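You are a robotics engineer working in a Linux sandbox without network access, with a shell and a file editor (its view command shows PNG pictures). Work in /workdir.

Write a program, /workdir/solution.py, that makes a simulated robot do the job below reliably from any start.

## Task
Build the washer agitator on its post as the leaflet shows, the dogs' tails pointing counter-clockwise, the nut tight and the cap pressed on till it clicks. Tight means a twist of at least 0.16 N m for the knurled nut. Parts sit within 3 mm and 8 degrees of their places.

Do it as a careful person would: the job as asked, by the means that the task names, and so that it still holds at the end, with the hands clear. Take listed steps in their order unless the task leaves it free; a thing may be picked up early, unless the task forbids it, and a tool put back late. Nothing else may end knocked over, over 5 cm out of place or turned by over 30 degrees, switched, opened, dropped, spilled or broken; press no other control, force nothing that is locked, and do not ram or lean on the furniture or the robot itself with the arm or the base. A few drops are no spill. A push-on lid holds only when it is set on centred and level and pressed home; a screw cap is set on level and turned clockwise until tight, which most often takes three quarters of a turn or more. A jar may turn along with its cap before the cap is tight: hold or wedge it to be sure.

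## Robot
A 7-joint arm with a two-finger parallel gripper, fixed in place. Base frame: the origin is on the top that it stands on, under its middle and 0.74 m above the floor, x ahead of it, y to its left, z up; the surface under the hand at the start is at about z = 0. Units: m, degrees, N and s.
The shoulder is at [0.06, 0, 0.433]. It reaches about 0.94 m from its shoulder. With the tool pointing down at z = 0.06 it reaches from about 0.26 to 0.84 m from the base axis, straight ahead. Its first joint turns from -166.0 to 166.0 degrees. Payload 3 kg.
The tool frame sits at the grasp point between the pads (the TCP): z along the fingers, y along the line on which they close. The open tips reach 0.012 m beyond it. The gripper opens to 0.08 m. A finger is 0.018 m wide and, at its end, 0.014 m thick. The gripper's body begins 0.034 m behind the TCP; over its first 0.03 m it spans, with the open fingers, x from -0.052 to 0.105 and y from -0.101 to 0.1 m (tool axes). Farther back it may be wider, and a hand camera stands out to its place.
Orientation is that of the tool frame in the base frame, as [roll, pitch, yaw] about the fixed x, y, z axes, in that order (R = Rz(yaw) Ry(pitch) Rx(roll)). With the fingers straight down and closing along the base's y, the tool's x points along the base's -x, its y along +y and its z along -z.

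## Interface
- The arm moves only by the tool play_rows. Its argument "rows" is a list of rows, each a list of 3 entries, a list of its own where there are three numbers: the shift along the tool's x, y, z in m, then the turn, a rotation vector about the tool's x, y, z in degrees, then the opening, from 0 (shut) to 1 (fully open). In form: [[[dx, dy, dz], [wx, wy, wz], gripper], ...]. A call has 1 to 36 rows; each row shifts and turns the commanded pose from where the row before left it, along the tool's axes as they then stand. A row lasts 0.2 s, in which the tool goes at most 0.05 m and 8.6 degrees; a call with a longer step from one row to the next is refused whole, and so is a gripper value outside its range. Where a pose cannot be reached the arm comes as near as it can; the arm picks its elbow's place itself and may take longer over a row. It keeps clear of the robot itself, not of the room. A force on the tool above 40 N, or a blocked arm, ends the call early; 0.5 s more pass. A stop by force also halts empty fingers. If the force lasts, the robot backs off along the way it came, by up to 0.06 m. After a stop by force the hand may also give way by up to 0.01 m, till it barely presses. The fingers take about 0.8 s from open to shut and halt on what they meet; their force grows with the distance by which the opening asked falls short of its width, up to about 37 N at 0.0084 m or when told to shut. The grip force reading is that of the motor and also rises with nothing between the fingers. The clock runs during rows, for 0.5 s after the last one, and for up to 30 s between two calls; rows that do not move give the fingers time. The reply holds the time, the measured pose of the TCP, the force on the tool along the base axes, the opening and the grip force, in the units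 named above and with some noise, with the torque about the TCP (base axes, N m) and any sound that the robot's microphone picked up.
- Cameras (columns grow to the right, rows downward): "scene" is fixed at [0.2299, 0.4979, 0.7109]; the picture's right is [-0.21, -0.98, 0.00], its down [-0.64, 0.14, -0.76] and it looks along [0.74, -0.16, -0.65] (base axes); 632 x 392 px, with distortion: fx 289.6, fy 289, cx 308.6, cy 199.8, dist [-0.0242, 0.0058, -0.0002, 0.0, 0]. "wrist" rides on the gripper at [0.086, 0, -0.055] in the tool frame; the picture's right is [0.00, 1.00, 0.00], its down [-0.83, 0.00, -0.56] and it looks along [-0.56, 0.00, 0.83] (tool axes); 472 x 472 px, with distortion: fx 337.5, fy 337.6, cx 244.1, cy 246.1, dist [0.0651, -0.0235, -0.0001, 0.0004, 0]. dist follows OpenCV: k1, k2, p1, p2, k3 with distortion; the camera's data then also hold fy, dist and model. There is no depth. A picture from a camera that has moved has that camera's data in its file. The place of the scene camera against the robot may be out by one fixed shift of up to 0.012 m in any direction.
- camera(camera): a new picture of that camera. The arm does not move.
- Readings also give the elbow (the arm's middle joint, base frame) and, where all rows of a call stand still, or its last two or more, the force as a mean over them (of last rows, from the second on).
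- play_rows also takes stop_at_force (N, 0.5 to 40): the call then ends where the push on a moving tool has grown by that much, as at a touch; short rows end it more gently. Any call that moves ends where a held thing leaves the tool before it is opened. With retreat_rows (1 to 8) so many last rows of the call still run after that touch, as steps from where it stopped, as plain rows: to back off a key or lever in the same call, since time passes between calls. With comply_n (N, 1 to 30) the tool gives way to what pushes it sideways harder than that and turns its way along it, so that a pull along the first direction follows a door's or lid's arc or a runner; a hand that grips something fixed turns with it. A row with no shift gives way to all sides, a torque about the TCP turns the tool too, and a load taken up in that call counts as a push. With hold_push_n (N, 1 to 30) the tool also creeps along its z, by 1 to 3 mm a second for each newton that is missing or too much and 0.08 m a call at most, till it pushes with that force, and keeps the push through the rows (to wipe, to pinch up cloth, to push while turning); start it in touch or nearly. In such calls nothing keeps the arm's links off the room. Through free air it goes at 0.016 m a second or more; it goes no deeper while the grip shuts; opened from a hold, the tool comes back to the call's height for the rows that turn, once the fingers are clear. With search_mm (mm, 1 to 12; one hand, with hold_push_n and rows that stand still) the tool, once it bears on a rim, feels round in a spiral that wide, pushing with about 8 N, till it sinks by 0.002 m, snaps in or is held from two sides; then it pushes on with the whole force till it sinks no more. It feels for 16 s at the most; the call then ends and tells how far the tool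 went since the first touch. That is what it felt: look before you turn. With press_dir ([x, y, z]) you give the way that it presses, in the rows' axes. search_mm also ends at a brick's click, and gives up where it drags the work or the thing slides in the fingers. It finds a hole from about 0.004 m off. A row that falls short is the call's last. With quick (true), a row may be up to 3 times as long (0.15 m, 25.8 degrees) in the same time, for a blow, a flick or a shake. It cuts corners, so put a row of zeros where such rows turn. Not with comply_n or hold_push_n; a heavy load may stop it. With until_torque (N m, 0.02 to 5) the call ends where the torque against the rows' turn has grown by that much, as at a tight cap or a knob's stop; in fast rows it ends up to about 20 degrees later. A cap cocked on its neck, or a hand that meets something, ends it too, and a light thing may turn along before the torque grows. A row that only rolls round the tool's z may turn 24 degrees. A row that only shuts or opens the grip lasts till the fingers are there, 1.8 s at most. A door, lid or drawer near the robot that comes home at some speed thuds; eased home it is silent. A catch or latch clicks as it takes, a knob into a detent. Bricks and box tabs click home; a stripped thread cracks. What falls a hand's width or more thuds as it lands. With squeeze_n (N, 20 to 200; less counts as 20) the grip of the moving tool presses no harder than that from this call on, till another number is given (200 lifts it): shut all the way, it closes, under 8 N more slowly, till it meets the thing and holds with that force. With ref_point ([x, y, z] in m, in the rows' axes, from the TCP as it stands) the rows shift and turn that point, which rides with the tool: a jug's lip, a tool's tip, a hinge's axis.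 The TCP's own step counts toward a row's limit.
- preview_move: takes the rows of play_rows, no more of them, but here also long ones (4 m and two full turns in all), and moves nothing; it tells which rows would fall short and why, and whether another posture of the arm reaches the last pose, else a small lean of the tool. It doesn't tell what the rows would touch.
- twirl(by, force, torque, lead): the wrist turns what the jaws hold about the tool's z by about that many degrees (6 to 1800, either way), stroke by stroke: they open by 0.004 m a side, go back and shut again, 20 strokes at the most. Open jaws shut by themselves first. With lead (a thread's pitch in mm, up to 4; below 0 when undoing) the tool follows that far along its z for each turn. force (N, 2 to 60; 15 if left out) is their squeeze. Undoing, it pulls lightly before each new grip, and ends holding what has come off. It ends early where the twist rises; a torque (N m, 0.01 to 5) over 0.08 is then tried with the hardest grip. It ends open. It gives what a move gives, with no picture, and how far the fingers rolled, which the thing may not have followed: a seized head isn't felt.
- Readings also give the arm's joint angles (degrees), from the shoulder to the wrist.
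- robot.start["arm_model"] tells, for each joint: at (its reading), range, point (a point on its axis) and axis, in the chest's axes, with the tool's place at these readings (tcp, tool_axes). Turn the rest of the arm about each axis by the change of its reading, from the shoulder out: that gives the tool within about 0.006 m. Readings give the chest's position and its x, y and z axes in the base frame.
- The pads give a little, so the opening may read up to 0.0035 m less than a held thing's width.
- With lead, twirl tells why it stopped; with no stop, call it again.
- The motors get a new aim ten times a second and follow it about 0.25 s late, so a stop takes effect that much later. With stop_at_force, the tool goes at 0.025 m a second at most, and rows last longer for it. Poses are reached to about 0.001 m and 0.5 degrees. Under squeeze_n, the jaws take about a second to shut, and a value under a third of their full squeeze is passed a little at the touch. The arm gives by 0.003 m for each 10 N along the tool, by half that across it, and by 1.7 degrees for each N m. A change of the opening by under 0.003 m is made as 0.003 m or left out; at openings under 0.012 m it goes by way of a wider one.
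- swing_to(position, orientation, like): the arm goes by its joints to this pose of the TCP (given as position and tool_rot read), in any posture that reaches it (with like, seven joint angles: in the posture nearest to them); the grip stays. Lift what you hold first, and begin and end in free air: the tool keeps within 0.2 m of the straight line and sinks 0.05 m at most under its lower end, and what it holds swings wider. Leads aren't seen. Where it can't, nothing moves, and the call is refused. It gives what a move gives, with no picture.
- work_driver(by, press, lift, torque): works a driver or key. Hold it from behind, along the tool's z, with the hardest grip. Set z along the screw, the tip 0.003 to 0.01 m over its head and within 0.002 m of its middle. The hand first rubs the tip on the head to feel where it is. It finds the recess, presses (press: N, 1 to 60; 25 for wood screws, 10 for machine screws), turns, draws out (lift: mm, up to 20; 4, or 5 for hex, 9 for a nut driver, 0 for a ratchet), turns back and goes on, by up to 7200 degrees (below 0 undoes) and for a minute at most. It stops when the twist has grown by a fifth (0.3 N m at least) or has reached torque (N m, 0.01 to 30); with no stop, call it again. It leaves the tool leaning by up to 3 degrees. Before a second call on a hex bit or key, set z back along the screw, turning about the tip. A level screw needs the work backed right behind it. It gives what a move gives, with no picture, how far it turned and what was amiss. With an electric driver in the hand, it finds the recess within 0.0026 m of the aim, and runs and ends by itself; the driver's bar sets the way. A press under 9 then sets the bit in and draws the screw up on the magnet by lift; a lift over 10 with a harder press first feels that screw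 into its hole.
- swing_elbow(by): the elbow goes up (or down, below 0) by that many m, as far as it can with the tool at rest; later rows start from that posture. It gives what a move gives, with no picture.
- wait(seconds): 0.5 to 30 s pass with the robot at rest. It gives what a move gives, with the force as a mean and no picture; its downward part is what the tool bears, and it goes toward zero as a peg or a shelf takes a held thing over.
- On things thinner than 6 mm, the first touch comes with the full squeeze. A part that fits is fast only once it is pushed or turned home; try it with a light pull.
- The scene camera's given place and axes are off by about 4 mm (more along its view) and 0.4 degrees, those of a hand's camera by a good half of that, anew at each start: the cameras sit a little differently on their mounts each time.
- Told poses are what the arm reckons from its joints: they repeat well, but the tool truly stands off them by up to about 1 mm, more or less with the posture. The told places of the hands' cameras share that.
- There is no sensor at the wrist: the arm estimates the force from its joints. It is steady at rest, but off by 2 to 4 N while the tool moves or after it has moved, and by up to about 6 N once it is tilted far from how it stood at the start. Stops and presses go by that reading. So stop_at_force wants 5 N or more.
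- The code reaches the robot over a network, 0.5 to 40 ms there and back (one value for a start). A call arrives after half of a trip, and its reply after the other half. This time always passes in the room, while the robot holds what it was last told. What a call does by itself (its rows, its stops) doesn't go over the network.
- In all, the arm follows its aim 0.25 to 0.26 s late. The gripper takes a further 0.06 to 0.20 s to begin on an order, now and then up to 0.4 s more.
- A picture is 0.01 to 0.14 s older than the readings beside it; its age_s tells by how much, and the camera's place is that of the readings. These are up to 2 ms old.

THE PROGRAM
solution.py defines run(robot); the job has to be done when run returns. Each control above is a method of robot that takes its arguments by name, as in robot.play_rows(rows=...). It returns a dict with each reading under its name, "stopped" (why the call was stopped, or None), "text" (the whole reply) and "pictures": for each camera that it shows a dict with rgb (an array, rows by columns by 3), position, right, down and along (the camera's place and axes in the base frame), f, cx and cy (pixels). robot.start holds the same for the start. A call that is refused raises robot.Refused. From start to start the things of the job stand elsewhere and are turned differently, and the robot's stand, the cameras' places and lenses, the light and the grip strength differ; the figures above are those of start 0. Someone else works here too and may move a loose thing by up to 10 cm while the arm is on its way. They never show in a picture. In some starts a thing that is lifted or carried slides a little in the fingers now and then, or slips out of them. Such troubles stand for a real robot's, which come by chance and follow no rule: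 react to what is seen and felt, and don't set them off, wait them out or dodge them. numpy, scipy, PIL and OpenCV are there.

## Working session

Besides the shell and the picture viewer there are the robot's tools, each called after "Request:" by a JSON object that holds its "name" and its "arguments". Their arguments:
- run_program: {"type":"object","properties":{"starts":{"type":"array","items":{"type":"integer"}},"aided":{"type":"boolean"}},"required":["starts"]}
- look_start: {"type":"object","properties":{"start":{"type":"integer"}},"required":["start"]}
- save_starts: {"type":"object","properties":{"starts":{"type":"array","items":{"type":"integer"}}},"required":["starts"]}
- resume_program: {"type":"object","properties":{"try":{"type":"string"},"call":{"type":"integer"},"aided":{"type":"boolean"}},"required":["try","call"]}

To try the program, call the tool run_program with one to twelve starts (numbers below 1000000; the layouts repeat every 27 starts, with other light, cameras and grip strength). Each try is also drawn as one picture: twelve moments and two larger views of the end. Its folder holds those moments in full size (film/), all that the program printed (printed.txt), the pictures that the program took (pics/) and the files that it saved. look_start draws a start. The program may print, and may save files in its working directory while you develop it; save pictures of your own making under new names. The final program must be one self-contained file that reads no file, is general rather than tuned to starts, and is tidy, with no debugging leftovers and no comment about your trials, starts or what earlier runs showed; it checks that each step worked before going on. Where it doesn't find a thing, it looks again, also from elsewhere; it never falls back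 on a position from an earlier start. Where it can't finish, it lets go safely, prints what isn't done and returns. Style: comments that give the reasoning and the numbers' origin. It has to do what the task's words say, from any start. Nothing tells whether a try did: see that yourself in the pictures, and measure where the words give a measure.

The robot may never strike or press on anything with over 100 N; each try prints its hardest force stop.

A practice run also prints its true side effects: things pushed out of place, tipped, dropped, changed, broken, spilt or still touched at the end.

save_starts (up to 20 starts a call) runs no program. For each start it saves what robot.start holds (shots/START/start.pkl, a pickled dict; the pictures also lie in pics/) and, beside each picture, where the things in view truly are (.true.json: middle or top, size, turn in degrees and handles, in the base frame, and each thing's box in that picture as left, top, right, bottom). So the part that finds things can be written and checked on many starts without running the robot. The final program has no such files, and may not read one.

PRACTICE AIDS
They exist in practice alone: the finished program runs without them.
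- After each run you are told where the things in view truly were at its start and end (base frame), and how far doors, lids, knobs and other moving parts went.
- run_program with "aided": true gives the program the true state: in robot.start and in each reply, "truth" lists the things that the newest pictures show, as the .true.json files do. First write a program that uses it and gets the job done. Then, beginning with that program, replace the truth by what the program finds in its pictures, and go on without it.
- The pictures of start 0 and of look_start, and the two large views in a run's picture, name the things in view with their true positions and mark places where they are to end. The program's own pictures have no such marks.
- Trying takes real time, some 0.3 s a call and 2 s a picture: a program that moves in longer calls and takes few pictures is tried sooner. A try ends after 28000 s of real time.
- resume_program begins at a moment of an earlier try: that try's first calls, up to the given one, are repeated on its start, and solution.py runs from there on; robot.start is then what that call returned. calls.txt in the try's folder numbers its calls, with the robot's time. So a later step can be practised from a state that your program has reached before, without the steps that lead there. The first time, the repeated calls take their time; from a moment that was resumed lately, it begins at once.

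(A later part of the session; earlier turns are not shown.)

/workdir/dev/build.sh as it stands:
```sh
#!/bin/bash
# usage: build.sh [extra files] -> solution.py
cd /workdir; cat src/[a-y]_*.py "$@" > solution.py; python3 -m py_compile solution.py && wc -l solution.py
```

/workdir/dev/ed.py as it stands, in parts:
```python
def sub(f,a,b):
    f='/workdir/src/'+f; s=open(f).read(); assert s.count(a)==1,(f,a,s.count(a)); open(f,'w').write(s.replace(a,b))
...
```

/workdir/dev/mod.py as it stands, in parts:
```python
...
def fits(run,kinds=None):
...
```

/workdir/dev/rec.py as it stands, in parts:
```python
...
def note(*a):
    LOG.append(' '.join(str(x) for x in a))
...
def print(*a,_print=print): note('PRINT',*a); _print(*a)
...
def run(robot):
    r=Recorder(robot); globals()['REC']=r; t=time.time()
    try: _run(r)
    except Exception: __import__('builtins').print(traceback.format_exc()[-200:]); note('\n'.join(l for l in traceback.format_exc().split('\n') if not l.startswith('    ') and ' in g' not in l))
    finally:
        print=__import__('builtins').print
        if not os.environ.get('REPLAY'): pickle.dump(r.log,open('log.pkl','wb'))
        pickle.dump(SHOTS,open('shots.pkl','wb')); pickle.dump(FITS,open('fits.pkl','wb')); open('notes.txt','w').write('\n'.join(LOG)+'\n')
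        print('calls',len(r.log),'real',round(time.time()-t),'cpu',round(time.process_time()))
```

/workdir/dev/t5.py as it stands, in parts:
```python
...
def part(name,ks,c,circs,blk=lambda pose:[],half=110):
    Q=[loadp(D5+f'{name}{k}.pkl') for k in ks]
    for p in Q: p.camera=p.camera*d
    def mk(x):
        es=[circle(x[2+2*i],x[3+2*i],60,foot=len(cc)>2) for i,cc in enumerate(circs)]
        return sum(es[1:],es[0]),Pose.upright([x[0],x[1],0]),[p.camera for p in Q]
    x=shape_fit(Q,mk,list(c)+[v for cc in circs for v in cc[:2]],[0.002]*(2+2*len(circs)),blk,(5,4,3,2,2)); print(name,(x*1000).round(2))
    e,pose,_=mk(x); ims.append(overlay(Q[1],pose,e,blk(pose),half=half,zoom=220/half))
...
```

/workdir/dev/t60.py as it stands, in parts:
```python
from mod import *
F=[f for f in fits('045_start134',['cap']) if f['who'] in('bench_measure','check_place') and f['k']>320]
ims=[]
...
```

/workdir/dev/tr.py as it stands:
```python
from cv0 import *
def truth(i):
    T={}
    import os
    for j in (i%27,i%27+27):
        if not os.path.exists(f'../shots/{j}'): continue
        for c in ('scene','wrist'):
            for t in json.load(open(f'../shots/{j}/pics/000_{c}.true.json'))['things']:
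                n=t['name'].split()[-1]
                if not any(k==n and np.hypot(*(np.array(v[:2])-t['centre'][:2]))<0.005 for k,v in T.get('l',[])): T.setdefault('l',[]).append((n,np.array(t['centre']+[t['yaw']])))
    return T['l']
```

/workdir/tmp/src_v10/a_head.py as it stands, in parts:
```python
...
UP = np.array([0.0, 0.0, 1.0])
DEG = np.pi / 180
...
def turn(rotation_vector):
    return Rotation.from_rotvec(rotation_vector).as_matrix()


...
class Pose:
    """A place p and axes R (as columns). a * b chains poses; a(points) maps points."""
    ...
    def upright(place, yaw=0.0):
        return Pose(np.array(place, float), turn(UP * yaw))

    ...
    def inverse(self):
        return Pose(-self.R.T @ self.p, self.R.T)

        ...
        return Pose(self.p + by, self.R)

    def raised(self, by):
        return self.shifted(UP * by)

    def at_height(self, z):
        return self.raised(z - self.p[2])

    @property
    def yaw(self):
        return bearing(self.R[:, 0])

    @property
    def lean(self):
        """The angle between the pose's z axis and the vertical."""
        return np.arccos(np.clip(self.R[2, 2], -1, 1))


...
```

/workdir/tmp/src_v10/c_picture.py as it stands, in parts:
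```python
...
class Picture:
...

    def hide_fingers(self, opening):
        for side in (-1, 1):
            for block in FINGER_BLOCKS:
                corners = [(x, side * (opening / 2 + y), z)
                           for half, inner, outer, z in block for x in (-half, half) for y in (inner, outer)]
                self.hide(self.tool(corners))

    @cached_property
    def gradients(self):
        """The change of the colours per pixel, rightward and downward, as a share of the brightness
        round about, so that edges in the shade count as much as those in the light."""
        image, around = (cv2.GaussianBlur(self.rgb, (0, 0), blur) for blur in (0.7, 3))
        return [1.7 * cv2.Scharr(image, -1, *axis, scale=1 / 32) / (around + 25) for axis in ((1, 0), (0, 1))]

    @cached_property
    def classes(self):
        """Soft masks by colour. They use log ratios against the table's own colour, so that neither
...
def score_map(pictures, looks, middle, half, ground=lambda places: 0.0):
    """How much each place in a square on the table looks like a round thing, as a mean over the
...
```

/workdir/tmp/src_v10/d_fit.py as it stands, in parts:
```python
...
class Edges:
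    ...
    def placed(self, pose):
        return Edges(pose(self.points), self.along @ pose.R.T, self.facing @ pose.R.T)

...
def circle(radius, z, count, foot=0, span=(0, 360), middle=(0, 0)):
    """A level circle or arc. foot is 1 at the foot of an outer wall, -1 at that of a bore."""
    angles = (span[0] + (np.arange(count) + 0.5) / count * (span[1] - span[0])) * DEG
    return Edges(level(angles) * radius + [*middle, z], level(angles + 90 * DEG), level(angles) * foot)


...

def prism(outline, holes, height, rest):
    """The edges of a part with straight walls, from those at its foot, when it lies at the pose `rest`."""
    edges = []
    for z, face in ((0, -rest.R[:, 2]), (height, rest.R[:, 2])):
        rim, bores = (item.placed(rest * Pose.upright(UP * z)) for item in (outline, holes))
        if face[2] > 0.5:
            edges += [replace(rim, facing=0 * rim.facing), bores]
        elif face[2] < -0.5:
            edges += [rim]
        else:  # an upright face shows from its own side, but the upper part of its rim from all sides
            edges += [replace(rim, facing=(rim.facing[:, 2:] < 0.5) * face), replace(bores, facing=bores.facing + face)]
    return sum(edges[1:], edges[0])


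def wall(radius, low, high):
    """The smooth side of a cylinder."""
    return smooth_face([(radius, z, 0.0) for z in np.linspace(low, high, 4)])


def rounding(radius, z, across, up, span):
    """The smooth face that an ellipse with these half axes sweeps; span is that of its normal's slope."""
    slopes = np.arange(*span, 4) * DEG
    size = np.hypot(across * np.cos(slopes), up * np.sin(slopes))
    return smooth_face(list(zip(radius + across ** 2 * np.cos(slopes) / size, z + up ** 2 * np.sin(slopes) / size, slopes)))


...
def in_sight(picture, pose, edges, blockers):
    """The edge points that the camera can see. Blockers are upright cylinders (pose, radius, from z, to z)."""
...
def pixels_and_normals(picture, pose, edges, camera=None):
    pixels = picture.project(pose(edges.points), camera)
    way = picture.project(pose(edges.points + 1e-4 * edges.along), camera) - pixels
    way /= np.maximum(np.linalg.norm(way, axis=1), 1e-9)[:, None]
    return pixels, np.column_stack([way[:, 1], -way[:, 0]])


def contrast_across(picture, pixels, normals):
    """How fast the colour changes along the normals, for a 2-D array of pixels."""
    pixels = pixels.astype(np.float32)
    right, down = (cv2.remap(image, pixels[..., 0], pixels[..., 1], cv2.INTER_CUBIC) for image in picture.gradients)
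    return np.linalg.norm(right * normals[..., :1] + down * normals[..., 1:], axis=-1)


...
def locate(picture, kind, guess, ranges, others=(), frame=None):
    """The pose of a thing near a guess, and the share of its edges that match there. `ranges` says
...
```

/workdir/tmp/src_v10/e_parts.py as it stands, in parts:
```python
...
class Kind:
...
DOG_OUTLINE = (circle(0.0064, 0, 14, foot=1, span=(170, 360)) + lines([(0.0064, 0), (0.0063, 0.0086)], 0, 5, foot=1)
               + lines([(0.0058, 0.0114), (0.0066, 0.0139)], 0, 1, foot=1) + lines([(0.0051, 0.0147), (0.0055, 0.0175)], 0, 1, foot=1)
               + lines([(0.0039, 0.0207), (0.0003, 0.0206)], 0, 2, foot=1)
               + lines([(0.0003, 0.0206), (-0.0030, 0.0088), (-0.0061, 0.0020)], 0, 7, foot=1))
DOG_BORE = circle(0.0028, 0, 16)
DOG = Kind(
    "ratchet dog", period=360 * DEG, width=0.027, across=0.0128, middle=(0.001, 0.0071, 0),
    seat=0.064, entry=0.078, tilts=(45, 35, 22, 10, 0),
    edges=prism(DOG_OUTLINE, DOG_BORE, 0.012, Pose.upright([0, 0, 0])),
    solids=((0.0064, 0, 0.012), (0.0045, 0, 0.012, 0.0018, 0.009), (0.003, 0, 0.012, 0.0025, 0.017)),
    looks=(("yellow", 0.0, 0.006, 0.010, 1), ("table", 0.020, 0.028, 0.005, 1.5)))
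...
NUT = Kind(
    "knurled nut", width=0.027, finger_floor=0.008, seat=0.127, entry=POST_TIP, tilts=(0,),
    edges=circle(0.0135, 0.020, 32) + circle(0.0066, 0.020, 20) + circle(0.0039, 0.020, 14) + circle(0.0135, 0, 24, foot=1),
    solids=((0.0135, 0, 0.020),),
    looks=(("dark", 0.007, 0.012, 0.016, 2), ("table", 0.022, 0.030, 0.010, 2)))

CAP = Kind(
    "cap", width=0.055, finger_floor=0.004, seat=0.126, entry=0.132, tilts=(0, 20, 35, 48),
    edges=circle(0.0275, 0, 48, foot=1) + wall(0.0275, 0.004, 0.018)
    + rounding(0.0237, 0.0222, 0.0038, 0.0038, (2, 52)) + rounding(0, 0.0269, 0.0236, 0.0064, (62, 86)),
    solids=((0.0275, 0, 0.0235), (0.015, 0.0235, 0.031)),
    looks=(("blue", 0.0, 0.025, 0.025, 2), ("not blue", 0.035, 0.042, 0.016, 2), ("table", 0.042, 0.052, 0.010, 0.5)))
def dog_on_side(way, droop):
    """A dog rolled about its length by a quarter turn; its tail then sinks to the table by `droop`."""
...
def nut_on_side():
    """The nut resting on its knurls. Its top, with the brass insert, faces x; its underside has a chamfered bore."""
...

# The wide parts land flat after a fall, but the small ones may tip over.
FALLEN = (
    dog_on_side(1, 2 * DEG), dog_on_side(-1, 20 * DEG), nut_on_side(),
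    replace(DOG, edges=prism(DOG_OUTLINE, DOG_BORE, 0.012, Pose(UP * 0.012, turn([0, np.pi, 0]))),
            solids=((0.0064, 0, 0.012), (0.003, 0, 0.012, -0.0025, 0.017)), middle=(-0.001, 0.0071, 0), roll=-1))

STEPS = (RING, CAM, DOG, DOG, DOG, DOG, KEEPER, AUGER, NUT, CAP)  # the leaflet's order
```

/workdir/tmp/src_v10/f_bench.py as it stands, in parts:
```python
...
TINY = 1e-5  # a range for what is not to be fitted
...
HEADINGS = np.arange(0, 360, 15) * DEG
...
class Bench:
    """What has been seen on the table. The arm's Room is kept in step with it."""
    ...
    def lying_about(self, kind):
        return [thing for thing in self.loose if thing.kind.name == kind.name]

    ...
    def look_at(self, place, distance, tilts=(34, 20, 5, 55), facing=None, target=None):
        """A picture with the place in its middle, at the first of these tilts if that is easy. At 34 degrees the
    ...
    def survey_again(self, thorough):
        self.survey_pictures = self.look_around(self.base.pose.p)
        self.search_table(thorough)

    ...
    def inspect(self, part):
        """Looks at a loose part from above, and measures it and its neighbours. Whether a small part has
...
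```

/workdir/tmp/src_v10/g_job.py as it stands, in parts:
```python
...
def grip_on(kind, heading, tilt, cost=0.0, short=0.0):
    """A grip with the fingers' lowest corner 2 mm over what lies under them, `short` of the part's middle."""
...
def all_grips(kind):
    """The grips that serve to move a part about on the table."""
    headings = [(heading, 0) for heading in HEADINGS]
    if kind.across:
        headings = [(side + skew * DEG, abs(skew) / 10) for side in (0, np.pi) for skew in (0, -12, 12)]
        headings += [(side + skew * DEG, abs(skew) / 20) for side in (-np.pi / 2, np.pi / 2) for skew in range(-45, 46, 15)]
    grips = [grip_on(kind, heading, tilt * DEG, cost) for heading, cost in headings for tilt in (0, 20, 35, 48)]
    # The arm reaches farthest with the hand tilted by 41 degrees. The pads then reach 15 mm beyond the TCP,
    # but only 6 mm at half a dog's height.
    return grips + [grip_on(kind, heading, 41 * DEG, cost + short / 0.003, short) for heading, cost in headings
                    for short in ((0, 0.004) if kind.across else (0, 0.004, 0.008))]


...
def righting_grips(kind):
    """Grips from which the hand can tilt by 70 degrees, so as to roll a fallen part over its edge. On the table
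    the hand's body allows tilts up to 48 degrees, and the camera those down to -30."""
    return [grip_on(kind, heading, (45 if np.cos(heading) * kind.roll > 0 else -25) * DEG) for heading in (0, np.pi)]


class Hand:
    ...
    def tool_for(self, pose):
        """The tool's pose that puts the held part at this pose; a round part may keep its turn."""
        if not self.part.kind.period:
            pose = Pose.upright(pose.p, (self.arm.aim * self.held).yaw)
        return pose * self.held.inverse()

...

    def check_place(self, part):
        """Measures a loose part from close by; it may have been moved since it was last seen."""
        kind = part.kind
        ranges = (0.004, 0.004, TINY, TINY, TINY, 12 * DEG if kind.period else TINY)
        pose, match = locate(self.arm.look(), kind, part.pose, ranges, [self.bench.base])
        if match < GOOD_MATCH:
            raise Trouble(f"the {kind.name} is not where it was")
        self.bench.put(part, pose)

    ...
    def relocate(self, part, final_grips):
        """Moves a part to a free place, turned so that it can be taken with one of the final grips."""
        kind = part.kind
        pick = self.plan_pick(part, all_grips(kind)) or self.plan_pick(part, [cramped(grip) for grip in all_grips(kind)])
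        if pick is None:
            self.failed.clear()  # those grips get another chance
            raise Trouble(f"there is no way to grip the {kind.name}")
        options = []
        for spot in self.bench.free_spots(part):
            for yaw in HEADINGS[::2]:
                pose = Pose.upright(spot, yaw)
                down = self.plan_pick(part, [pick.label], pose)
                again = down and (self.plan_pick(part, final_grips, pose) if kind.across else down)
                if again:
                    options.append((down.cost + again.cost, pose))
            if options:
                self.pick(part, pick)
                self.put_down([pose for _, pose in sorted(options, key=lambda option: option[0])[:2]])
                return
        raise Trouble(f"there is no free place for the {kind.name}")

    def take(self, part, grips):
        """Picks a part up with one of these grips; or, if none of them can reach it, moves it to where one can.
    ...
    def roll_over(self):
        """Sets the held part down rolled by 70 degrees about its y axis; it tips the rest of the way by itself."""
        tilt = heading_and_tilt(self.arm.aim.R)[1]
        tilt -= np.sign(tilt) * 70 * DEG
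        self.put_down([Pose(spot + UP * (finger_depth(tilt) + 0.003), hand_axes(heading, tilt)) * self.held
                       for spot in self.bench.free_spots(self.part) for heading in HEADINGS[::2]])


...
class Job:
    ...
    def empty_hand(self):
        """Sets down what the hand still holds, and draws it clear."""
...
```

View /workdir/tmp/m.png

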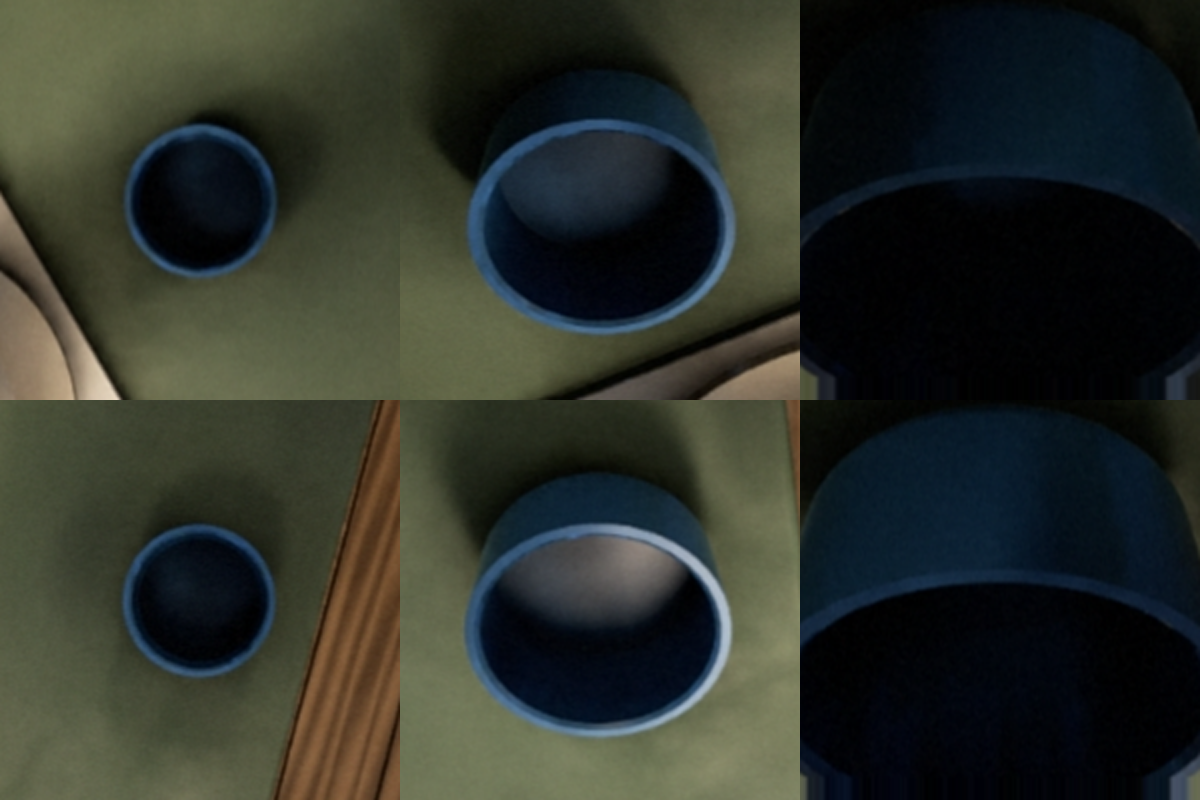

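```bash
cd /workdir/dev; cat x_roll.py x_nut.py; cat > t61.py <<'E'
from mod import *
F=[f for f in fits('045_start134',['cap']) if f['who'] in('bench_measure','check_place') and f['k']>320]
for f in F:
    t=[t for t in f['truth'] if 'cap' in t['name']][0]; p=f['picture']; c=np.array(t['centre'])*[1,1,0]
    out=[]
    for r in np.arange(0.0235,0.0285,0.0005):
        k=replace(CAP,edges=circle(r,0.031,48),solids=((0.001,0,0.001),))
        k=replace(k,edges=circle(r,0.031,48))
        kk=replace(CAP,edges=circle(0.0275,0.031,48)+circle(0.0248,0.031,48))
        pose,m=locate(p,kk,Pose.upright(c),(0.004,0.004,TINY,TINY,TINY,TINY))
        sh=in_sight(p,pose,k.edges,[]); px,n=pixels_and_normals(p,pose,sh)
        out.append(contrast_across(p,px[None],n[None]).mean())
    pl,sc=score_map([p],CAP.looks,c,0.02)
    print(f['k'],f['who'],round(f['match'],2),round(m,2),(pose.p-c)*1000,np.round(out,2),'score',round(sc.max(),2))
E
python3 t61.py; grep -n "parts cap\|not where" ../runs/045_start134/notes.txt | tail -14 | cut -c1-120
```

```text
_sv=Bench.survey
JOB=[]
_ji=Job.__init__
def ji(self,robot): _ji(self,robot); JOB.append(self)
Job.__init__=ji
def tip(job,part,way=None):
    for _ in range(3):
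        job.bench.inspect(part)
        k=replace(part.kind,roll=way or -part.kind.roll)
        if part.kind is NUT: part.kind=replace(NUT,period=2*np.pi)
        if job.hand.take(part,righting_grips(k)):
            job.hand.roll_over(); return
def sv(self):
    _sv(self); job=JOB[0]
    dogs=sorted(self.lying_about(DOG),key=lambda t:job.arm.kinematics.radius(t.pose.p))
    for args in ((dogs[0],1),(dogs[1],-1),(dogs[2],1),(dogs[2],None),(self.lying_about(NUT)[0],1)):
        try: tip(job,*args)
        except Trouble as t: print('setup',t); job.empty_hand()
    note('SETUP DONE'); self.survey_again(False)
Bench.survey=sv

_sv=Bench.survey
JOB=[]
_ji=Job.__init__
def ji(self,robot): _ji(self,robot); JOB.append(self)
Job.__init__=ji
def tip(job,part,way=None):
    for _ in range(3):
        job.bench.inspect(part)
        k=replace(part.kind,roll=way or -part.kind.roll)
        if part.kind is NUT: part.kind=replace(NUT,period=2*np.pi)
        if job.hand.take(part,righting_grips(k)):
            job.hand.roll_over(); return
def sv(self):
    _sv(self); job=JOB[0]
    dogs=sorted(self.lying_about(DOG),key=lambda t:job.arm.kinematics.radius(t.pose.p))
    for args in ((self.lying_about(NUT)[0],1),):
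        try: tip(job,*args)
        except Trouble as t: print('setup',t); job.empty_hand()
    note('SETUP DONE'); self.survey_again(False)
Bench.survey=sv
_po=Job.press_on; DONE=[]
def po(self,seat,attempt):
    if not DONE:
        DONE.append(1); self.arm.set_opening(0.07); self.hand.check_hold()
    return _po(self,seat,attempt)
Job.press_on=po
332 bench_measure 0.69 1.0 [-0.1219  0.6321  0.    ] [0.41 0.59 0.74 0.75 0.6  0.34 0.15 0.37 0.56 0.57 0.42] score 0.97
335 check_place 0.64 0.6 [-0.5528  0.4404  0.0001] [0.39 0.48 0.44 0.41 0.46 0.31 0.12 0.26 0.51 0.41 0.2 ] score 0.82
337 check_place 0.35 0.44 [-0.305   0.2684  0.0001] [0.09 0.1  0.09 0.22 0.38 0.24 0.07 0.07 0.34 0.19 0.08] score 0.28
374 bench_measure 0.64 0.99 [ 0.1381 -0.0218  0.    ] [0.43 0.63 0.76 0.73 0.56 0.32 0.16 0.35 0.51 0.5  0.35] score 0.99
377 check_place 0.6 0.61 [ 0.0458 -0.4253  0.0001] [0.38 0.48 0.47 0.5  0.57 0.36 0.1  0.28 0.54 0.4  0.15] score 0.71
379 check_place 0.36 0.42 [-0.2578 -0.4314  0.    ] [0.13 0.19 0.28 0.36 0.15 0.17 0.12 0.16 0.3  0.22 0.1 ] score 0.25
689:  parts cap[417 343]
750:  parts cap[542 344]
752:  parts cap[543 342]
754:  parts cap[543 342]
756:  parts cap[544 342]
758:  parts cap[544 342]
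760:  parts cap[544 342]
771:TROUBLE in pick: the cap is not where it was
772:TROUBLE in install: the cap is not where it was
773:PRINT Fitting the cap: the cap is not where it was.
802:  parts cap[543 344]
813:TROUBLE in pick: the cap is not where it was
814:TROUBLE in install: the cap is not where it was
815:PRINT Fitting the cap: the cap is not where it was.Traceback (most recent call last):
  File "/workdir/dev/t61.py", line 4, in <module>
    t=[t for t in f['truth'] if 'cap' in t['name']][0]; p=f['picture']; c=np.array(t['centre'])*[1,1,0]
      ~~~~~~~~~~~~~~~~~~~~~~~~~~~~~~~~~~~~~~~~~~~~~^^^
IndexError: list index out of range
```

```bash
cd /workdir/dev; cat ed.py; cat > e50.py <<'E'
from ed import *
sub(P,'''CAP = Kind(
    "cap", width=0.055, finger_floor=0.004, seat=0.126, entry=0.132, tilts=(0, 20, 35, 48),
    edges=circle(0.0275, 0, 48, foot=1) + wall(0.0275, 0.004, 0.018)
    + rounding(0.0237, 0.0222, 0.0038, 0.0038, (2, 52)) + rounding(0, 0.0269, 0.0236, 0.0064, (62, 86)),
''','''CAP_SHELL = (wall(0.0275, 0.004, 0.018) + rounding(0.0237, 0.0222, 0.0038, 0.0038, (2, 52))
             + rounding(0, 0.0269, 0.0236, 0.0064, (62, 86)))
CAP = Kind(
    "cap", width=0.055, finger_floor=0.004, seat=0.126, entry=0.132, tilts=(0, 20, 35, 48),
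    edges=circle(0.0275, 0, 48, foot=1) + CAP_SHELL,
''')
sub(P,'''# The wide parts land flat after a fall, but the small ones may tip over.
FALLEN = (
    dog_on_side(1, 2 * DEG), dog_on_side(-1, 20 * DEG), nut_on_side(),
    replace(DOG, edges=prism(DOG_OUTLINE, DOG_BORE, 0.012, Pose(UP * 0.012, turn([0, np.pi, 0]))),
            solids=((0.0064, 0, 0.012), (0.003, 0, 0.012, -0.0025, 0.017)), middle=(-0.001, 0.0071, 0), roll=-1))
''','''def cap_on_side():
    """The cap resting on its wall, with its top facing x. The fingers hold it at the height of its axis."""
    rest = Pose(np.array([-0.012, 0, 0.0275]), turn([0, 90 * DEG, 0]))
    return replace(CAP, edges=prism(circle(0.0275, 0, 48, foot=1), circle(0.025, 0, 48), 0, rest, ends=1) + CAP_SHELL.placed(rest),
                   solids=((0.010, 0, 0.054), (0.010, 0.018, 0.037, 0, -0.016), (0.010, 0.018, 0.037, 0, 0.016)),
                   period=360 * DEG, finger_floor=0.011, roll=-1)


def upside_down(kind):
    return Pose(UP * kind.height, turn([0, np.pi, 0]))


# The flat parts land flat after a fall, but the others may tip over.
FALLEN = (
    dog_on_side(1, 2 * DEG), dog_on_side(-1, 20 * DEG), nut_on_side(), cap_on_side(),
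    replace(DOG, edges=prism(DOG_OUTLINE, DOG_BORE, 0.012, upside_down(DOG)),
            solids=((0.0064, 0, 0.012), (0.003, 0, 0.012, -0.0025, 0.017)), middle=(-0.001, 0.0071, 0), roll=-1),
    replace(CAP, edges=circle(0.0275, 0.031, 48) + circle(0.025, 0.031, 48) + CAP_SHELL.placed(upside_down(CAP)),
            solids=((0.015, 0, 0.0075), (0.0275, 0.0075, 0.031)), roll=-1))
''')
sub(D,'''def prism(outline, holes, height, rest):''','''def prism(outline, holes, height, rest, ends=2):''')
sub(D,'''    for z, face in ((0, -rest.R[:, 2]), (height, rest.R[:, 2])):''','''    for z, face in ((0, -rest.R[:, 2]), (height, rest.R[:, 2]))[:ends]:''')
sub(G,'''    if kind.across:
        headings = [(side + skew * DEG, abs(skew) / 10) for side in (0, np.pi) for skew in (0, -12, 12)]
        headings +=''','''    if kind.oblong:
        headings = [(side + skew * DEG, abs(skew) / 10) for side in (0, np.pi) for skew in (0, -12, 12)]
    if kind.across:
        headings +=''')
sub(G,'''if kind.across else down)''','''if kind.oblong else down)''')
sub(G,'''    return [grip_on(kind, heading, (45 if''','''    if not kind.oblong:
        return [grip_on(kind, heading, tilt * DEG) for heading in HEADINGS for tilt in (45, -25)]
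    return [grip_on(kind, heading, (45 if''')
sub(P,'''    @cached_property
    def radius(self):''','''    @property
    def oblong(self):
        return self.period > np.pi

    @cached_property
    def radius(self):''')
E
python3 e50.py; cat > x_cap.py <<'E'


_sv=Bench.survey
JOB=[]
_ji=Job.__init__
def ji(self,robot): _ji(self,robot); JOB.append(self)
Job.__init__=ji
def tip(job,part,way):
    for _ in range(3):
        job.bench.inspect(part)
        note('POSTURE',part.kind.roll,part.kind.period,part.kind.height)
        k=replace(part.kind,roll=way)
        if job.hand.take(part,righting_grips(k)):
            job.hand.roll_over(); return
def sv(self):
    _sv(self); job=JOB[0]
    for kind,way in ((CAP,1),(CAP,1),(CAP,-1),(CAP,-1),(NUT,1),(NUT,1)):
        try: tip(job,self.lying_about(kind)[0],way)
        except Trouble as t: print('setup',t); job.empty_hand(); self.survey_again(False)
        for d,t in ((0.26,(34,)),(0.16,(0,15))): self.look_at(self.lying_about(kind)[0].pose.p+UP*0.01,d,t)
    raise SystemExit
Bench.survey=sv
E
sed -i 's/except Exception: __import__/except (Exception,SystemExit): __import__/' rec.py; ./build.sh dev/rec.py dev/x_cap.py
```

```text
def sub(f,a,b):
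    f='/workdir/src/'+f; s=open(f).read(); assert s.count(a)==1,(f,a,s.count(a)); open(f,'w').write(s.replace(a,b))
def cut(f,a,b,new):
    f='/workdir/src/'+f; s=open(f).read(); i=s.index(a); j=s.index(b,i) if b else len(s); open(f,'w').write(s[:i]+new+s[j:])
A,B,C,D,P,F,G='a_head.py b_arm.py c_picture.py d_fit.py e_parts.py f_bench.py g_job.py'.split()
1932 solution.py
```

Request:
{"name": "run_program", "arguments": {"starts": [140,141], "aided": true}}

```text
start 140: the program ran to its end; ended at 877 s after 488 calls; force stops 1, the hardest at 58 N; side effects: none; picture: runs/046_start140/film.png
truly, at the start (base frame, m): bearing ring middle [0.303, -0.128, 0.005], turned 56.0 degrees; ratchet cam middle [0.461, -0.457, 0.017], turned 57.0 degrees; ratchet dog middle [0.045, -0.275, 0.006], turned 128.0 degrees; ratchet dog middle [0.146, -0.32, 0.006], turned -120.0 degrees; ratchet dog middle [0.227, -0.434, 0.006], turned 76.0 degrees; ratchet dog middle [0.247, -0.372, 0.006], turned 46.0 degrees; dog keeper middle [0.336, -0.291, 0.008], turned 102.0 degrees; spiral auger middle [0.717, -0.279, 0.041], turned -35.0 degrees; knurled nut middle [0.579, -0.408, 0.01], turned -73.0 degrees; agitator cap middle [0.723, -0.45, 0.016], turned 167.0 degrees
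truly, at the end (base frame, m): bearing ring middle [0.303, -0.128, 0.005], turned 56.0 degrees; ratchet cam middle [0.461, -0.457, 0.017], turned 57.0 degrees; ratchet dog middle [0.045, -0.275, 0.006], turned 128.0 degrees; ratchet dog middle [0.146, -0.32, 0.006], turned -120.0 degrees; ratchet dog middle [0.227, -0.434, 0.006], turned 76.0 degrees; ratchet dog middle [0.247, -0.372, 0.006], turned 46.0 degrees; dog keeper middle [0.336, -0.291, 0.008], turned 102.0 degrees; spiral auger middle [0.717, -0.279, 0.041], turned -35.0 degrees; knurled nut middle [0.671, -0.47, 0.01], turned 136.0 degrees; agitator cap middle [0.341, -0.394, 0.016], turned -136.0 degrees
setup there is nothing under the cap
setup a move was cut short (stopped in row 6: the arm was blocked (forearm on something outside); the commanded pose is now the measured one)
setup there is nothing under the cap
setup a move was cut short (stopped in row 6: the arm was blocked; the commanded pose is now the measured one)
Looking over the table: a move was cut short (out of reach).
setup there is nothing under the cap
setup a move was cut short (stopped in row 10: the force on the tool passed its limit at 58 N (the readings are from after the stop); the commanded pose is now the measured one)
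Looking over the table: a move was cut short (out of reach).
setup there is nothing under the cap
setup there is nothing under the cap
setup the cap can't be made out in the hand
setup there is nothing under the knurled nut
setup there is nothing under the knurled nut
g over the table", lambda attempt: bench.survey())
                                                               ~~~~~~~~~~~~^^
  File "solution.py", line 1931, in sv
    raise SystemExit
SystemExit

calls 489 real 630 cpu 143

start 141: the program ran to its end; ended at 359 s after 200 calls; force stops 0; side effects: none; picture: runs/046_start141/film.png
truly, at the start (base frame, m): bearing ring middle [0.735, -0.353, 0.005], turned -93.0 degrees; ratchet cam middle [0.601, -0.288, 0.017], turned 42.0 degrees; ratchet dog middle [0.619, -0.601, 0.006], turned -66.0 degrees; ratchet dog middle [0.581, -0.398, 0.006], turned -160.0 degrees; ratchet dog middle [0.522, -0.233, 0.006], turned -139.0 degrees; ratchet dog middle [0.492, -0.459, 0.006], turned -82.0 degrees; dog keeper middle [0.63, -0.466, 0.008], turned 54.0 degrees; spiral auger middle [0.295, -0.238, 0.041], turned 37.0 degrees; knurled nut middle [0.437, -0.123, 0.01], turned 105.0 degrees; agitator cap middle [0.369, -0.083, 0.016], turned 15.0 degrees
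truly, at the end (base frame, m): bearing ring middle [0.735, -0.353, 0.005], turned -93.0 degrees; ratchet cam middle [0.601, -0.288, 0.017], turned 42.0 degrees; ratchet dog middle [0.619, -0.601, 0.006], turned -66.0 degrees; ratchet dog middle [0.581, -0.398, 0.006], turned -160.0 degrees; ratchet dog middle [0.522, -0.233, 0.006], turned -139.0 degrees; ratchet dog middle [0.492, -0.459, 0.006], turned -82.0 degrees; dog keeper middle [0.63, -0.466, 0.008], turned 54.0 degrees; spiral auger middle [0.295, -0.238, 0.041], turned 37.0 degrees; knurled nut middle [0.448, -0.025, 0.01], turned 135.0 degrees; agitator cap middle [0.549, -0.169, 0.016], turned -2.0 degrees
setup a move was cut short (out of reach)
setup a move was cut short (out of reach)
g over the table", lambda attempt: bench.survey())
                                                               ~~~~~~~~~~~~^^
  File "solution.py", line 1931, in sv
    raise SystemExit
SystemExit

calls 201 real 268 cpu 42
```

```bash
cd /workdir; n=$(grep -n "^inspect" runs/046_start140/notes.txt | head -1 | cut -d: -f1); tail -n +$n runs/046_start140/notes.txt | cut -c1-190 | head -100
```

```text
inspect cap
  #23 swing 0  t44.0 p[690.4 -469.1 185.2] F[-2.1, -0.8, 0.2] o80.2 g0.0 [-41, 58, -1, 69, 44, 51, 80] 
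 L13 #24 cap m1.00 p[723.2 -451.2 -0.2] yaw0.0 lean0.0 d[-0.2 -0.2 0.0] r[-0. -0.  0.] postures 1.00 0.62 0.35
  #25 swing 0  t50.2 p[718.8 -439.5 78.5] F[0.4, -0.9, 0.3] o80.2 g0.0 [-33, 71, 0, 61, -17, 38, -126] 
 L14 #26 cap m0.86 p[723.1 -450.9 -0.2] yaw-0.0 lean0.0 d[-0.0 0.2 0.0] r[ 0.  0. -0.] postures 0.86 0.42 0.45
POSTURE 0 0.0 0.031
pick cap 
  grip cost 0.2 heading 150 tilt -25
  #27 play_ 1  t52.2 p[719.6 -438.9 78.8] F[0.0, -1.1, -0.4] o73.0 g0.1  
  #28 swing 0  t53.2 p[720.2 -439.3 100.4] F[0.6, -0.4, -1.3] o73.0 g0.0 [-33, 68, 0, 63, -17, 39, -125] 
  #29 swing 0  t56.6 p[697.0 -435.9 100.1] F[0.1, 0.1, -0.1] o73.0 g0.0 [-34, 61, 1, 84, 7, 11, -11] 
  #30 swing 0  t57.4 p[697.7 -436.2 84.5] F[0.2, 0.3, 0.3] o73.0 g0.0 [-35, 63, 1, 82, 7, 10, -11] 
 L15 #31 cap m0.91 p[723.2 -451.6 -0.2] yaw-0.0 lean0.0 d[0.0 -0.7 -0.0] r[ 0.  0. -0.]
  #32 play_ 17 {'stop_at_force': 8} t61.4 p[723.9 -451.5 20.8] F[-0.8, -1.0, 1.1] o73.0 g0.0  
 L16 #33 cap m0.54 p[724.1 -451.6 -0.2] yaw-0.0 lean0.0 d[0.9 0.0 0.0] r[ 0.  0. -0.]
  #34 play_ 1  t63.0 p[723.9 -451.5 20.8] F[-0.7, -1.1, 1.2] o55.5 g40.2  
  #35 play_ 7  t64.9 p[708.7 -442.6 68.8] F[0.1, 0.2, -1.5] o55.5 g40.0  
 L17 #36 cap m0.56 p[709.9 -443.3 46.3] yaw0.0 lean1.9 d[-1.1 -0.0 -1.5] r[-0.2 -2.1 -0. ]
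 L18 #36 cap m0.44 p[707.6 -440.7 47.0] yaw0.0 lean3.6 d[2.2 -1.1 8.2] r[-0.2 -3.8 -0. ]
roll_over
put_down 
  #37 swing 0  t67.1 p[708.6 -442.3 139.2] F[-0.4, -0.8, 0.5] o55.5 g40.0 [-34, 57, 0, 83, 7, 15, -10] 
  #38 swing 0  t69.4 p[339.5 -410.8 140.7] F[-1.2, -1.3, -1.3] o55.5 g39.6 [-56, 44, -1, 98, 3, 83, 1] 
  #39 swing 0  t70.4 p[339.8 -410.8 57.2] F[-0.6, -0.6, -0.5] o55.5 g40.2 [-57, 55, 0, 93, 2, 77, 2] 
  #40 play_ 12 {'stop_at_force': 6} t73.3 p[328.2 -392.1 23.6] F[1.8, -0.7, 1.4] o55.5 g39.3  
  #41 play_ 14  t76.6 p[340.3 -411.0 58.1] F[-0.8, 0.9, -0.4] o55.5 g39.8  
TROUBLE in put_down: there is nothing under the cap
TROUBLE in roll_over: there is nothing under the cap
PRINT setup there is nothing under the cap
empty_hand
put_aside
put_down 
  #42 swing 0  t81.9 p[320.5 -481.7 60.8] F[0.2, 1.3, -2.2] o55.5 g39.7 [-62, 49, 1, 101, -2, 55, -180] 
  #43 play_ 12 {'stop_at_force': 6} t84.8 p[320.6 -481.4 20.8] F[-1.2, -0.9, 0.3] o55.5 g39.5  stopped in row 12: TOUCH
  #44 play_ 1  t85.7 p[320.6 -481.3 20.8] F[-1.4, -0.7, -0.1] o65.4 g0.1  
  #45 play_ 8  t87.8 p[334.7 -507.1 85.0] F[-1.9, -0.4, -1.4] o65.4 g0.0  
  #46 play_ 1  t88.7 p[334.7 -507.1 85.0] F[-1.9, -0.5, -1.3] o80.2 g0.1  
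survey_again 
  #47 swing 0  t93.8 p[510.1 -281.1 400.4] F[-0.3, -1.2, -1.3] o80.2 g0.0 [-32, -1, 0, 124, 0, 56, 0] 
  #48 swing 0  t97.0 p[510.0 -281.6 400.2] F[-1.8, 0.1, -1.4] o80.2 g0.1 [-31, -1, -1, 124, 0, 57, 105] 
  #50 swing 0  t99.1 p[510.4 -281.0 400.0] F[-1.3, 1.2, -1.3] o80.2 g0.1 [-30, -1, -2, 125, 0, 56, 45] 
  #52 swing 0  t101.2 p[510.1 -281.4 399.9] F[0.1, 0.0, -1.3] o80.2 g0.1 [-29, -1, -3, 124, 0, 56, -15] 
  #54 swing 0  t103.3 p[510.4 -281.1 399.6] F[-0.8, 0.2, -1.4] o80.2 g0.1 [-28, -1, -4, 124, 0, 57, -75] 
  #56 swing 0  t105.5 p[510.3 -281.2 399.8] F[-0.4, 0.0, -0.6] o80.2 g0.0 [-27, -1, -5, 124, 0, 56, -135] 
  #58 swing 0  t107.6 p[510.4 -281.1 400.5] F[-0.9, 0.8, -0.9] o80.2 g0.0 [-26, -1, -6, 125, 0, 56, -195] 
  parts  dog[227 -435]  dog[247 -374]  dog[142 -320] eper[336 -291]  dog[45 -275] uger[707 -286]  cam[461 -457] cap[321 -480] ring[307 -130]  nut[578 -407]
  #60 swing 0  t117.2 p[347.4 -506.8 179.7] F[0.6, -1.1, -0.9] o80.2 g0.0 [-57, 45, -2, 87, -6, 81, -11] 
  #62 swing 0  t119.5 p[313.4 -480.1 89.4] F[0.6, -0.9, -0.5] o80.2 g0.0 [-62, 37, 0, 125, 0, 18, -62] 
inspect cap
  #64 swing 0  t121.9 p[339.7 -512.5 185.2] F[-0.2, 0.3, -1.2] o80.2 g0.1 [-60, 45, -1, 86, 0, 83, -1] 
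 L19 #65 cap m1.00 p[320.6 -481.7 -0.2] yaw0.0 lean0.0 d[-0.2 -0.9 0.0] r[ 0. -0.  0.] postures 1.00 0.48 0.40
 L20 #65 et dog m0.97 p[234.0 -436.8 -0.2] yaw76.2 lean0.0 d[3.0 -2.8 -0.0] r[  0.    0.  -13.8]
  #66 swing 0  t124.8 p[325.4 -475.1 78.8] F[-0.7, -1.2, -0.7] o80.2 g0.1 [-61, 39, 0, 124, 0, 18, 59] 
 L21 #67 cap m0.92 p[320.6 -481.8 -0.2] yaw0.0 lean0.0 d[0.5 0.1 0.0] r[0. 0. 0.] postures 0.92 0.59 0.37
POSTURE 0 0.0 0.031
pick cap 
  grip cost 0.2 heading 135 tilt 45
  #68 play_ 1  t127.3 p[325.4 -475.1 78.8] F[-0.5, -1.1, -0.6] o73.0 g0.1  
  #69 swing 0  t129.9 p[355.5 -516.7 70.6] F[-0.1, -0.2, -0.6] o73.0 g0.1 [-57, 71, 0, 59, -9, 95, -9] 
 L22 #70 cap m0.96 p[320.5 -481.7 -0.2] yaw0.0 lean0.0 d[-0.1 0.1 0.0] r[-0. -0.  0.]
  #71 play_ 17 {'stop_at_force': 8} t133.8 p[320.5 -481.7 20.8] F[-0.2, -1.4, -0.2] o73.0 g0.0  
 L23 #72 cap m0.90 p[320.5 -481.6 -0.2] yaw0.0 lean0.0 d[-0.0 0.1 0.0] r[-0.  0.  0.]
  #73 play_ 1  t135.5 p[320.5 -481.7 20.7] F[-0.1, -1.4, -0.2] o54.0 g40.2  
  #74 play_ 7  t137.4 p[340.4 -501.6 61.0] F[-0.7, 1.5, -0.3] o53.6 g37.8  
 L24 #75 cap m0.44 p[341.1 -502.2 38.9] yaw0.0 lean0.1 d[-0.9 -0.0 -1.1] r[-0.  -0.1 -0. ]
 L25 #75 cap m1.00 p[340.6 -501.6 26.6] yaw0.0 lean0.3 d[-0.2 -0.1 -4.3] r[-0.   0.3  0. ]
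roll_over
put_down 
  #76 swing 0  t138.7 p[340.3 -501.5 99.7] F[-0.5, -0.3, -1.0] o53.6 g38.1 [-57, 62, 0, 72, -9, 91, -9] 
  #77 swing 0  t141.3 p[700.6 -481.4 100.4] F[0.3, -0.2, -0.7] o53.2 g37.6 [-36, 66, -2, 71, -23, 22, 44] 
  #78 swing 0  t142.2 p[700.0 -481.1 57.4] F[0.6, 0.0, 0.4] o53.2 g37.4 [-36, 72, -2, 66, -23, 21, 44] 
  #79 play_ 11 {'stop_at_force': 6} t143.5 p[702.4 -486.7 51.1] F[0.3, -1.2, -2.1] o53.2 g37.8  out of reach, approached as far as the arm can: row 4 (row 4: the arm is stretched; short by 0
  #80 play_ 1  t144.4 p[694.7 -474.4 63.2] F[-0.1, -1.0, -2.5] o53.2 g37.7  
  #81 play_ 13  t146.0 p[696.6 -464.0 59.0] F[0.9, -0.9, -0.7] o53.2 g37.9  the forearm leant on something, up to 14 N | stopped in row 6: the arm was blocked (forearm on something outside);
TROUBLE in put_down: a move was cut short (stopped in row 6: the arm was blocked (forearm on something outside); the commanded pose is now the measured one)
TROUBLE in roll_over: a move was cut short (stopped in row 6: the arm was blocked (forearm on something outside); the commanded pose is now the measured one)
PRINT setup a move was cut short (stopped in row 6: the arm was blocked (forearm on something outside); the commanded pose is now the measured one)
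empty_hand
put_aside
put_down 
TROUBLE in put_down: there is no clear way for the arm
put_down 
TROUBLE in put_down: there is no clear way for the arm
put_down 
TROUBLE in put_down: there is no way to set the cap down
put_down 
TROUBLE in put_down: there is no clear way for the arm
put_down 
TROUBLE in put_down: there is no clear way for the arm
  #82 play_ 13 {'stop_at_force': 6} t152.9 p[697.0 -476.4 43.7] F[1.0, 0.5, -0.7] o53.2 g37.7  out of reach, approached as far as the arm can: row 6 (row 6: the arm is stretched; short by 0.
  #83 play_ 1  t153.9 p[696.8 -476.4 43.6] F[0.6, 0.1, -1.0] o63.5 g0.0  
  #84 play_ 8  t156.0 p[695.9 -469.2 113.7] F[0.5, 1.4, -1.0] o63.5 g0.0  
  #85 play_ 1  t156.9 p[695.9 -469.2 113.6] F[0.3, 1.3, -1.2] o80.2 g0.1  
survey_again 
  #86 swing 0  t159.7 p[509.8 -280.6 400.6] F[-0.1, 0.8, -0.5] o80.2 g0.2 [-33, -1, 1, 125, 0, 56, 0] 
  #87 swing 0  t162.8 p[510.0 -280.8 400.3] F[0.3, -0.5, -1.3] o80.2 g0.1 [-33, -1, 1, 124, 0, 56, 105] 
  #89 swing 0  t165.0 p[510.0 -280.7 400.0] F[0.8, -0.4, -2.9] o80.2 g0.1 [-31, -1, 0, 125, 0, 56, 45] 
  #91 swing 0  t167.1 p[510.1 -280.6 400.0] F[0.3, -0.8, -0.5] o80.2 g0.0 [-30, -1, -2, 125, 0, 56, -15] 
  #93 swing 0  t169.2 p[509.9 -281.1 399.9] F[0.1, 1.2, -1.5] o80.2 g0.0 [-29, -1, -3, 124, 0, 57, -75] 
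  #95 swing 0  t171.3 p[510.2 -280.7 399.7] F[-0.5, -1.0, -1.1] o80.2 g0.0 [-28, -1, -4, 124, 0, 57, -135] 
```

View /workdir/runs/046_start140/film.png

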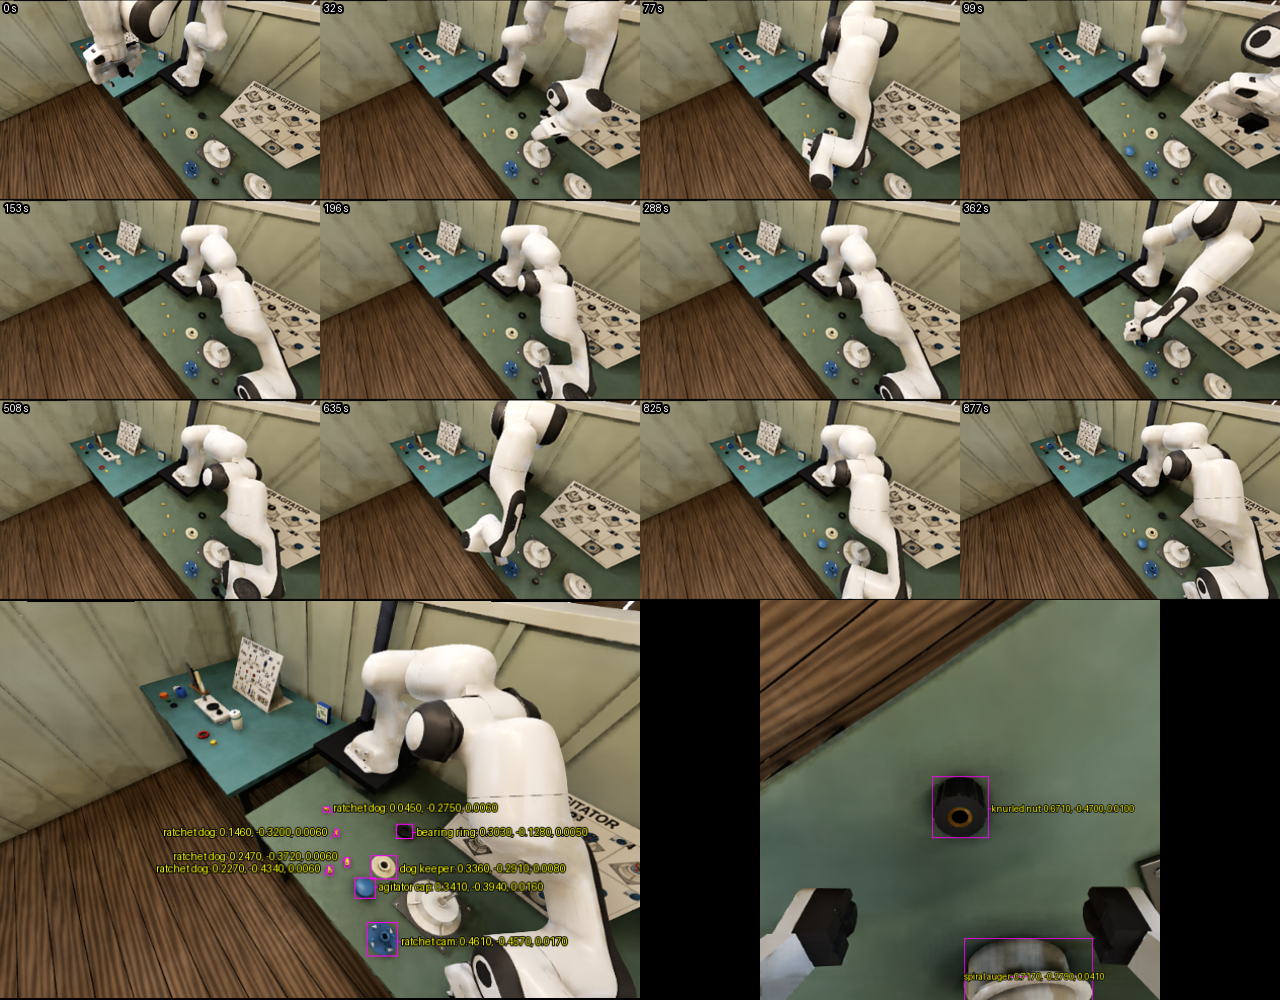

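```bash
cd /workdir/dev; cat > e51.py <<'E'
from ed import *
sub(G,'''            pose = Pose.upright(pose.p, (self.arm.aim * self.held).yaw)
''','''            pose = pose * Pose.upright([0, 0, 0], (pose.inverse() * self.arm.aim * self.held).yaw)
''')
E
python3 e51.py; ./build.sh dev/rec.py dev/x_cap.py
```

```text
1932 solution.py
```

Request:
{"name": "run_program", "arguments": {"starts": [140,141], "aided": true}}

```text
start 140: the program ran to its end; ended at 302 s after 195 calls; force stops 0; side effects: none; picture: runs/047_start140/film.png
truly, at the start (base frame, m): bearing ring middle [0.303, -0.128, 0.005], turned 56.0 degrees; ratchet cam middle [0.461, -0.457, 0.017], turned 57.0 degrees; ratchet dog middle [0.045, -0.275, 0.006], turned 128.0 degrees; ratchet dog middle [0.146, -0.32, 0.006], turned -120.0 degrees; ratchet dog middle [0.227, -0.434, 0.006], turned 76.0 degrees; ratchet dog middle [0.247, -0.372, 0.006], turned 46.0 degrees; dog keeper middle [0.336, -0.291, 0.008], turned 102.0 degrees; spiral auger middle [0.717, -0.279, 0.041], turned -35.0 degrees; knurled nut middle [0.579, -0.408, 0.01], turned -73.0 degrees; agitator cap middle [0.723, -0.45, 0.016], turned 167.0 degrees
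truly, at the end (base frame, m): bearing ring middle [0.303, -0.128, 0.005], turned 56.0 degrees; ratchet cam middle [0.461, -0.457, 0.017], turned 57.0 degrees; ratchet dog middle [0.045, -0.275, 0.006], turned 128.0 degrees; ratchet dog middle [0.146, -0.32, 0.006], turned -120.0 degrees; ratchet dog middle [0.227, -0.434, 0.006], turned 76.0 degrees; ratchet dog middle [0.247, -0.372, 0.006], turned 46.0 degrees; dog keeper middle [0.336, -0.291, 0.008], turned 102.0 degrees; knurled nut middle [0.631, -0.485, 0.01], turned 178.0 degrees; agitator cap middle [0.339, -0.416, 0.028], turned -146.0 degrees
setup the cap is not where it was
setup the cap is not where it was
setup the cap is not where it was
g over the table", lambda attempt: bench.survey())
                                                               ~~~~~~~~~~~~^^
  File "solution.py", line 1931, in sv
    raise SystemExit
SystemExit

calls 196 real 178 cpu 45

start 141: the program ran to its end; ended at 149 s after 72 calls; force stops 0; side effects: agitator cap on the floor; picture: runs/047_start141/film.png
truly, at the start (base frame, m): bearing ring middle [0.735, -0.353, 0.005], turned -93.0 degrees; ratchet cam middle [0.601, -0.288, 0.017], turned 42.0 degrees; ratchet dog middle [0.619, -0.601, 0.006], turned -66.0 degrees; ratchet dog middle [0.581, -0.398, 0.006], turned -160.0 degrees; ratchet dog middle [0.522, -0.233, 0.006], turned -139.0 degrees; ratchet dog middle [0.492, -0.459, 0.006], turned -82.0 degrees; dog keeper middle [0.63, -0.466, 0.008], turned 54.0 degrees; spiral auger middle [0.295, -0.238, 0.041], turned 37.0 degrees; knurled nut middle [0.437, -0.123, 0.01], turned 105.0 degrees; agitator cap middle [0.369, -0.083, 0.016], turned 15.0 degrees
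truly, at the end (base frame, m): bearing ring middle [0.735, -0.353, 0.005], turned -93.0 degrees; ratchet cam middle [0.601, -0.288, 0.017], turned 42.0 degrees; ratchet dog middle [0.619, -0.601, 0.006], turned -66.0 degrees; ratchet dog middle [0.581, -0.398, 0.006], turned -160.0 degrees; ratchet dog middle [0.522, -0.233, 0.006], turned -139.0 degrees; ratchet dog middle [0.492, -0.459, 0.006], turned -82.0 degrees; dog keeper middle [0.63, -0.466, 0.008], turned 54.0 degrees; spiral auger middle [0.295, -0.238, 0.041], turned 37.0 degrees; knurled nut middle [0.437, -0.123, 0.01], turned 105.0 degrees
setup the cap is not where it was
4,)),(0.16,(0,15))): self.look_at(self.lying_about(kind)[0].pose.p+UP*0.01,d,t)
                                                          ~~~~~~~~~~~~~~~~~~~~~~^^^
IndexError: list index out of range

calls 73 real 114 cpu 59
```

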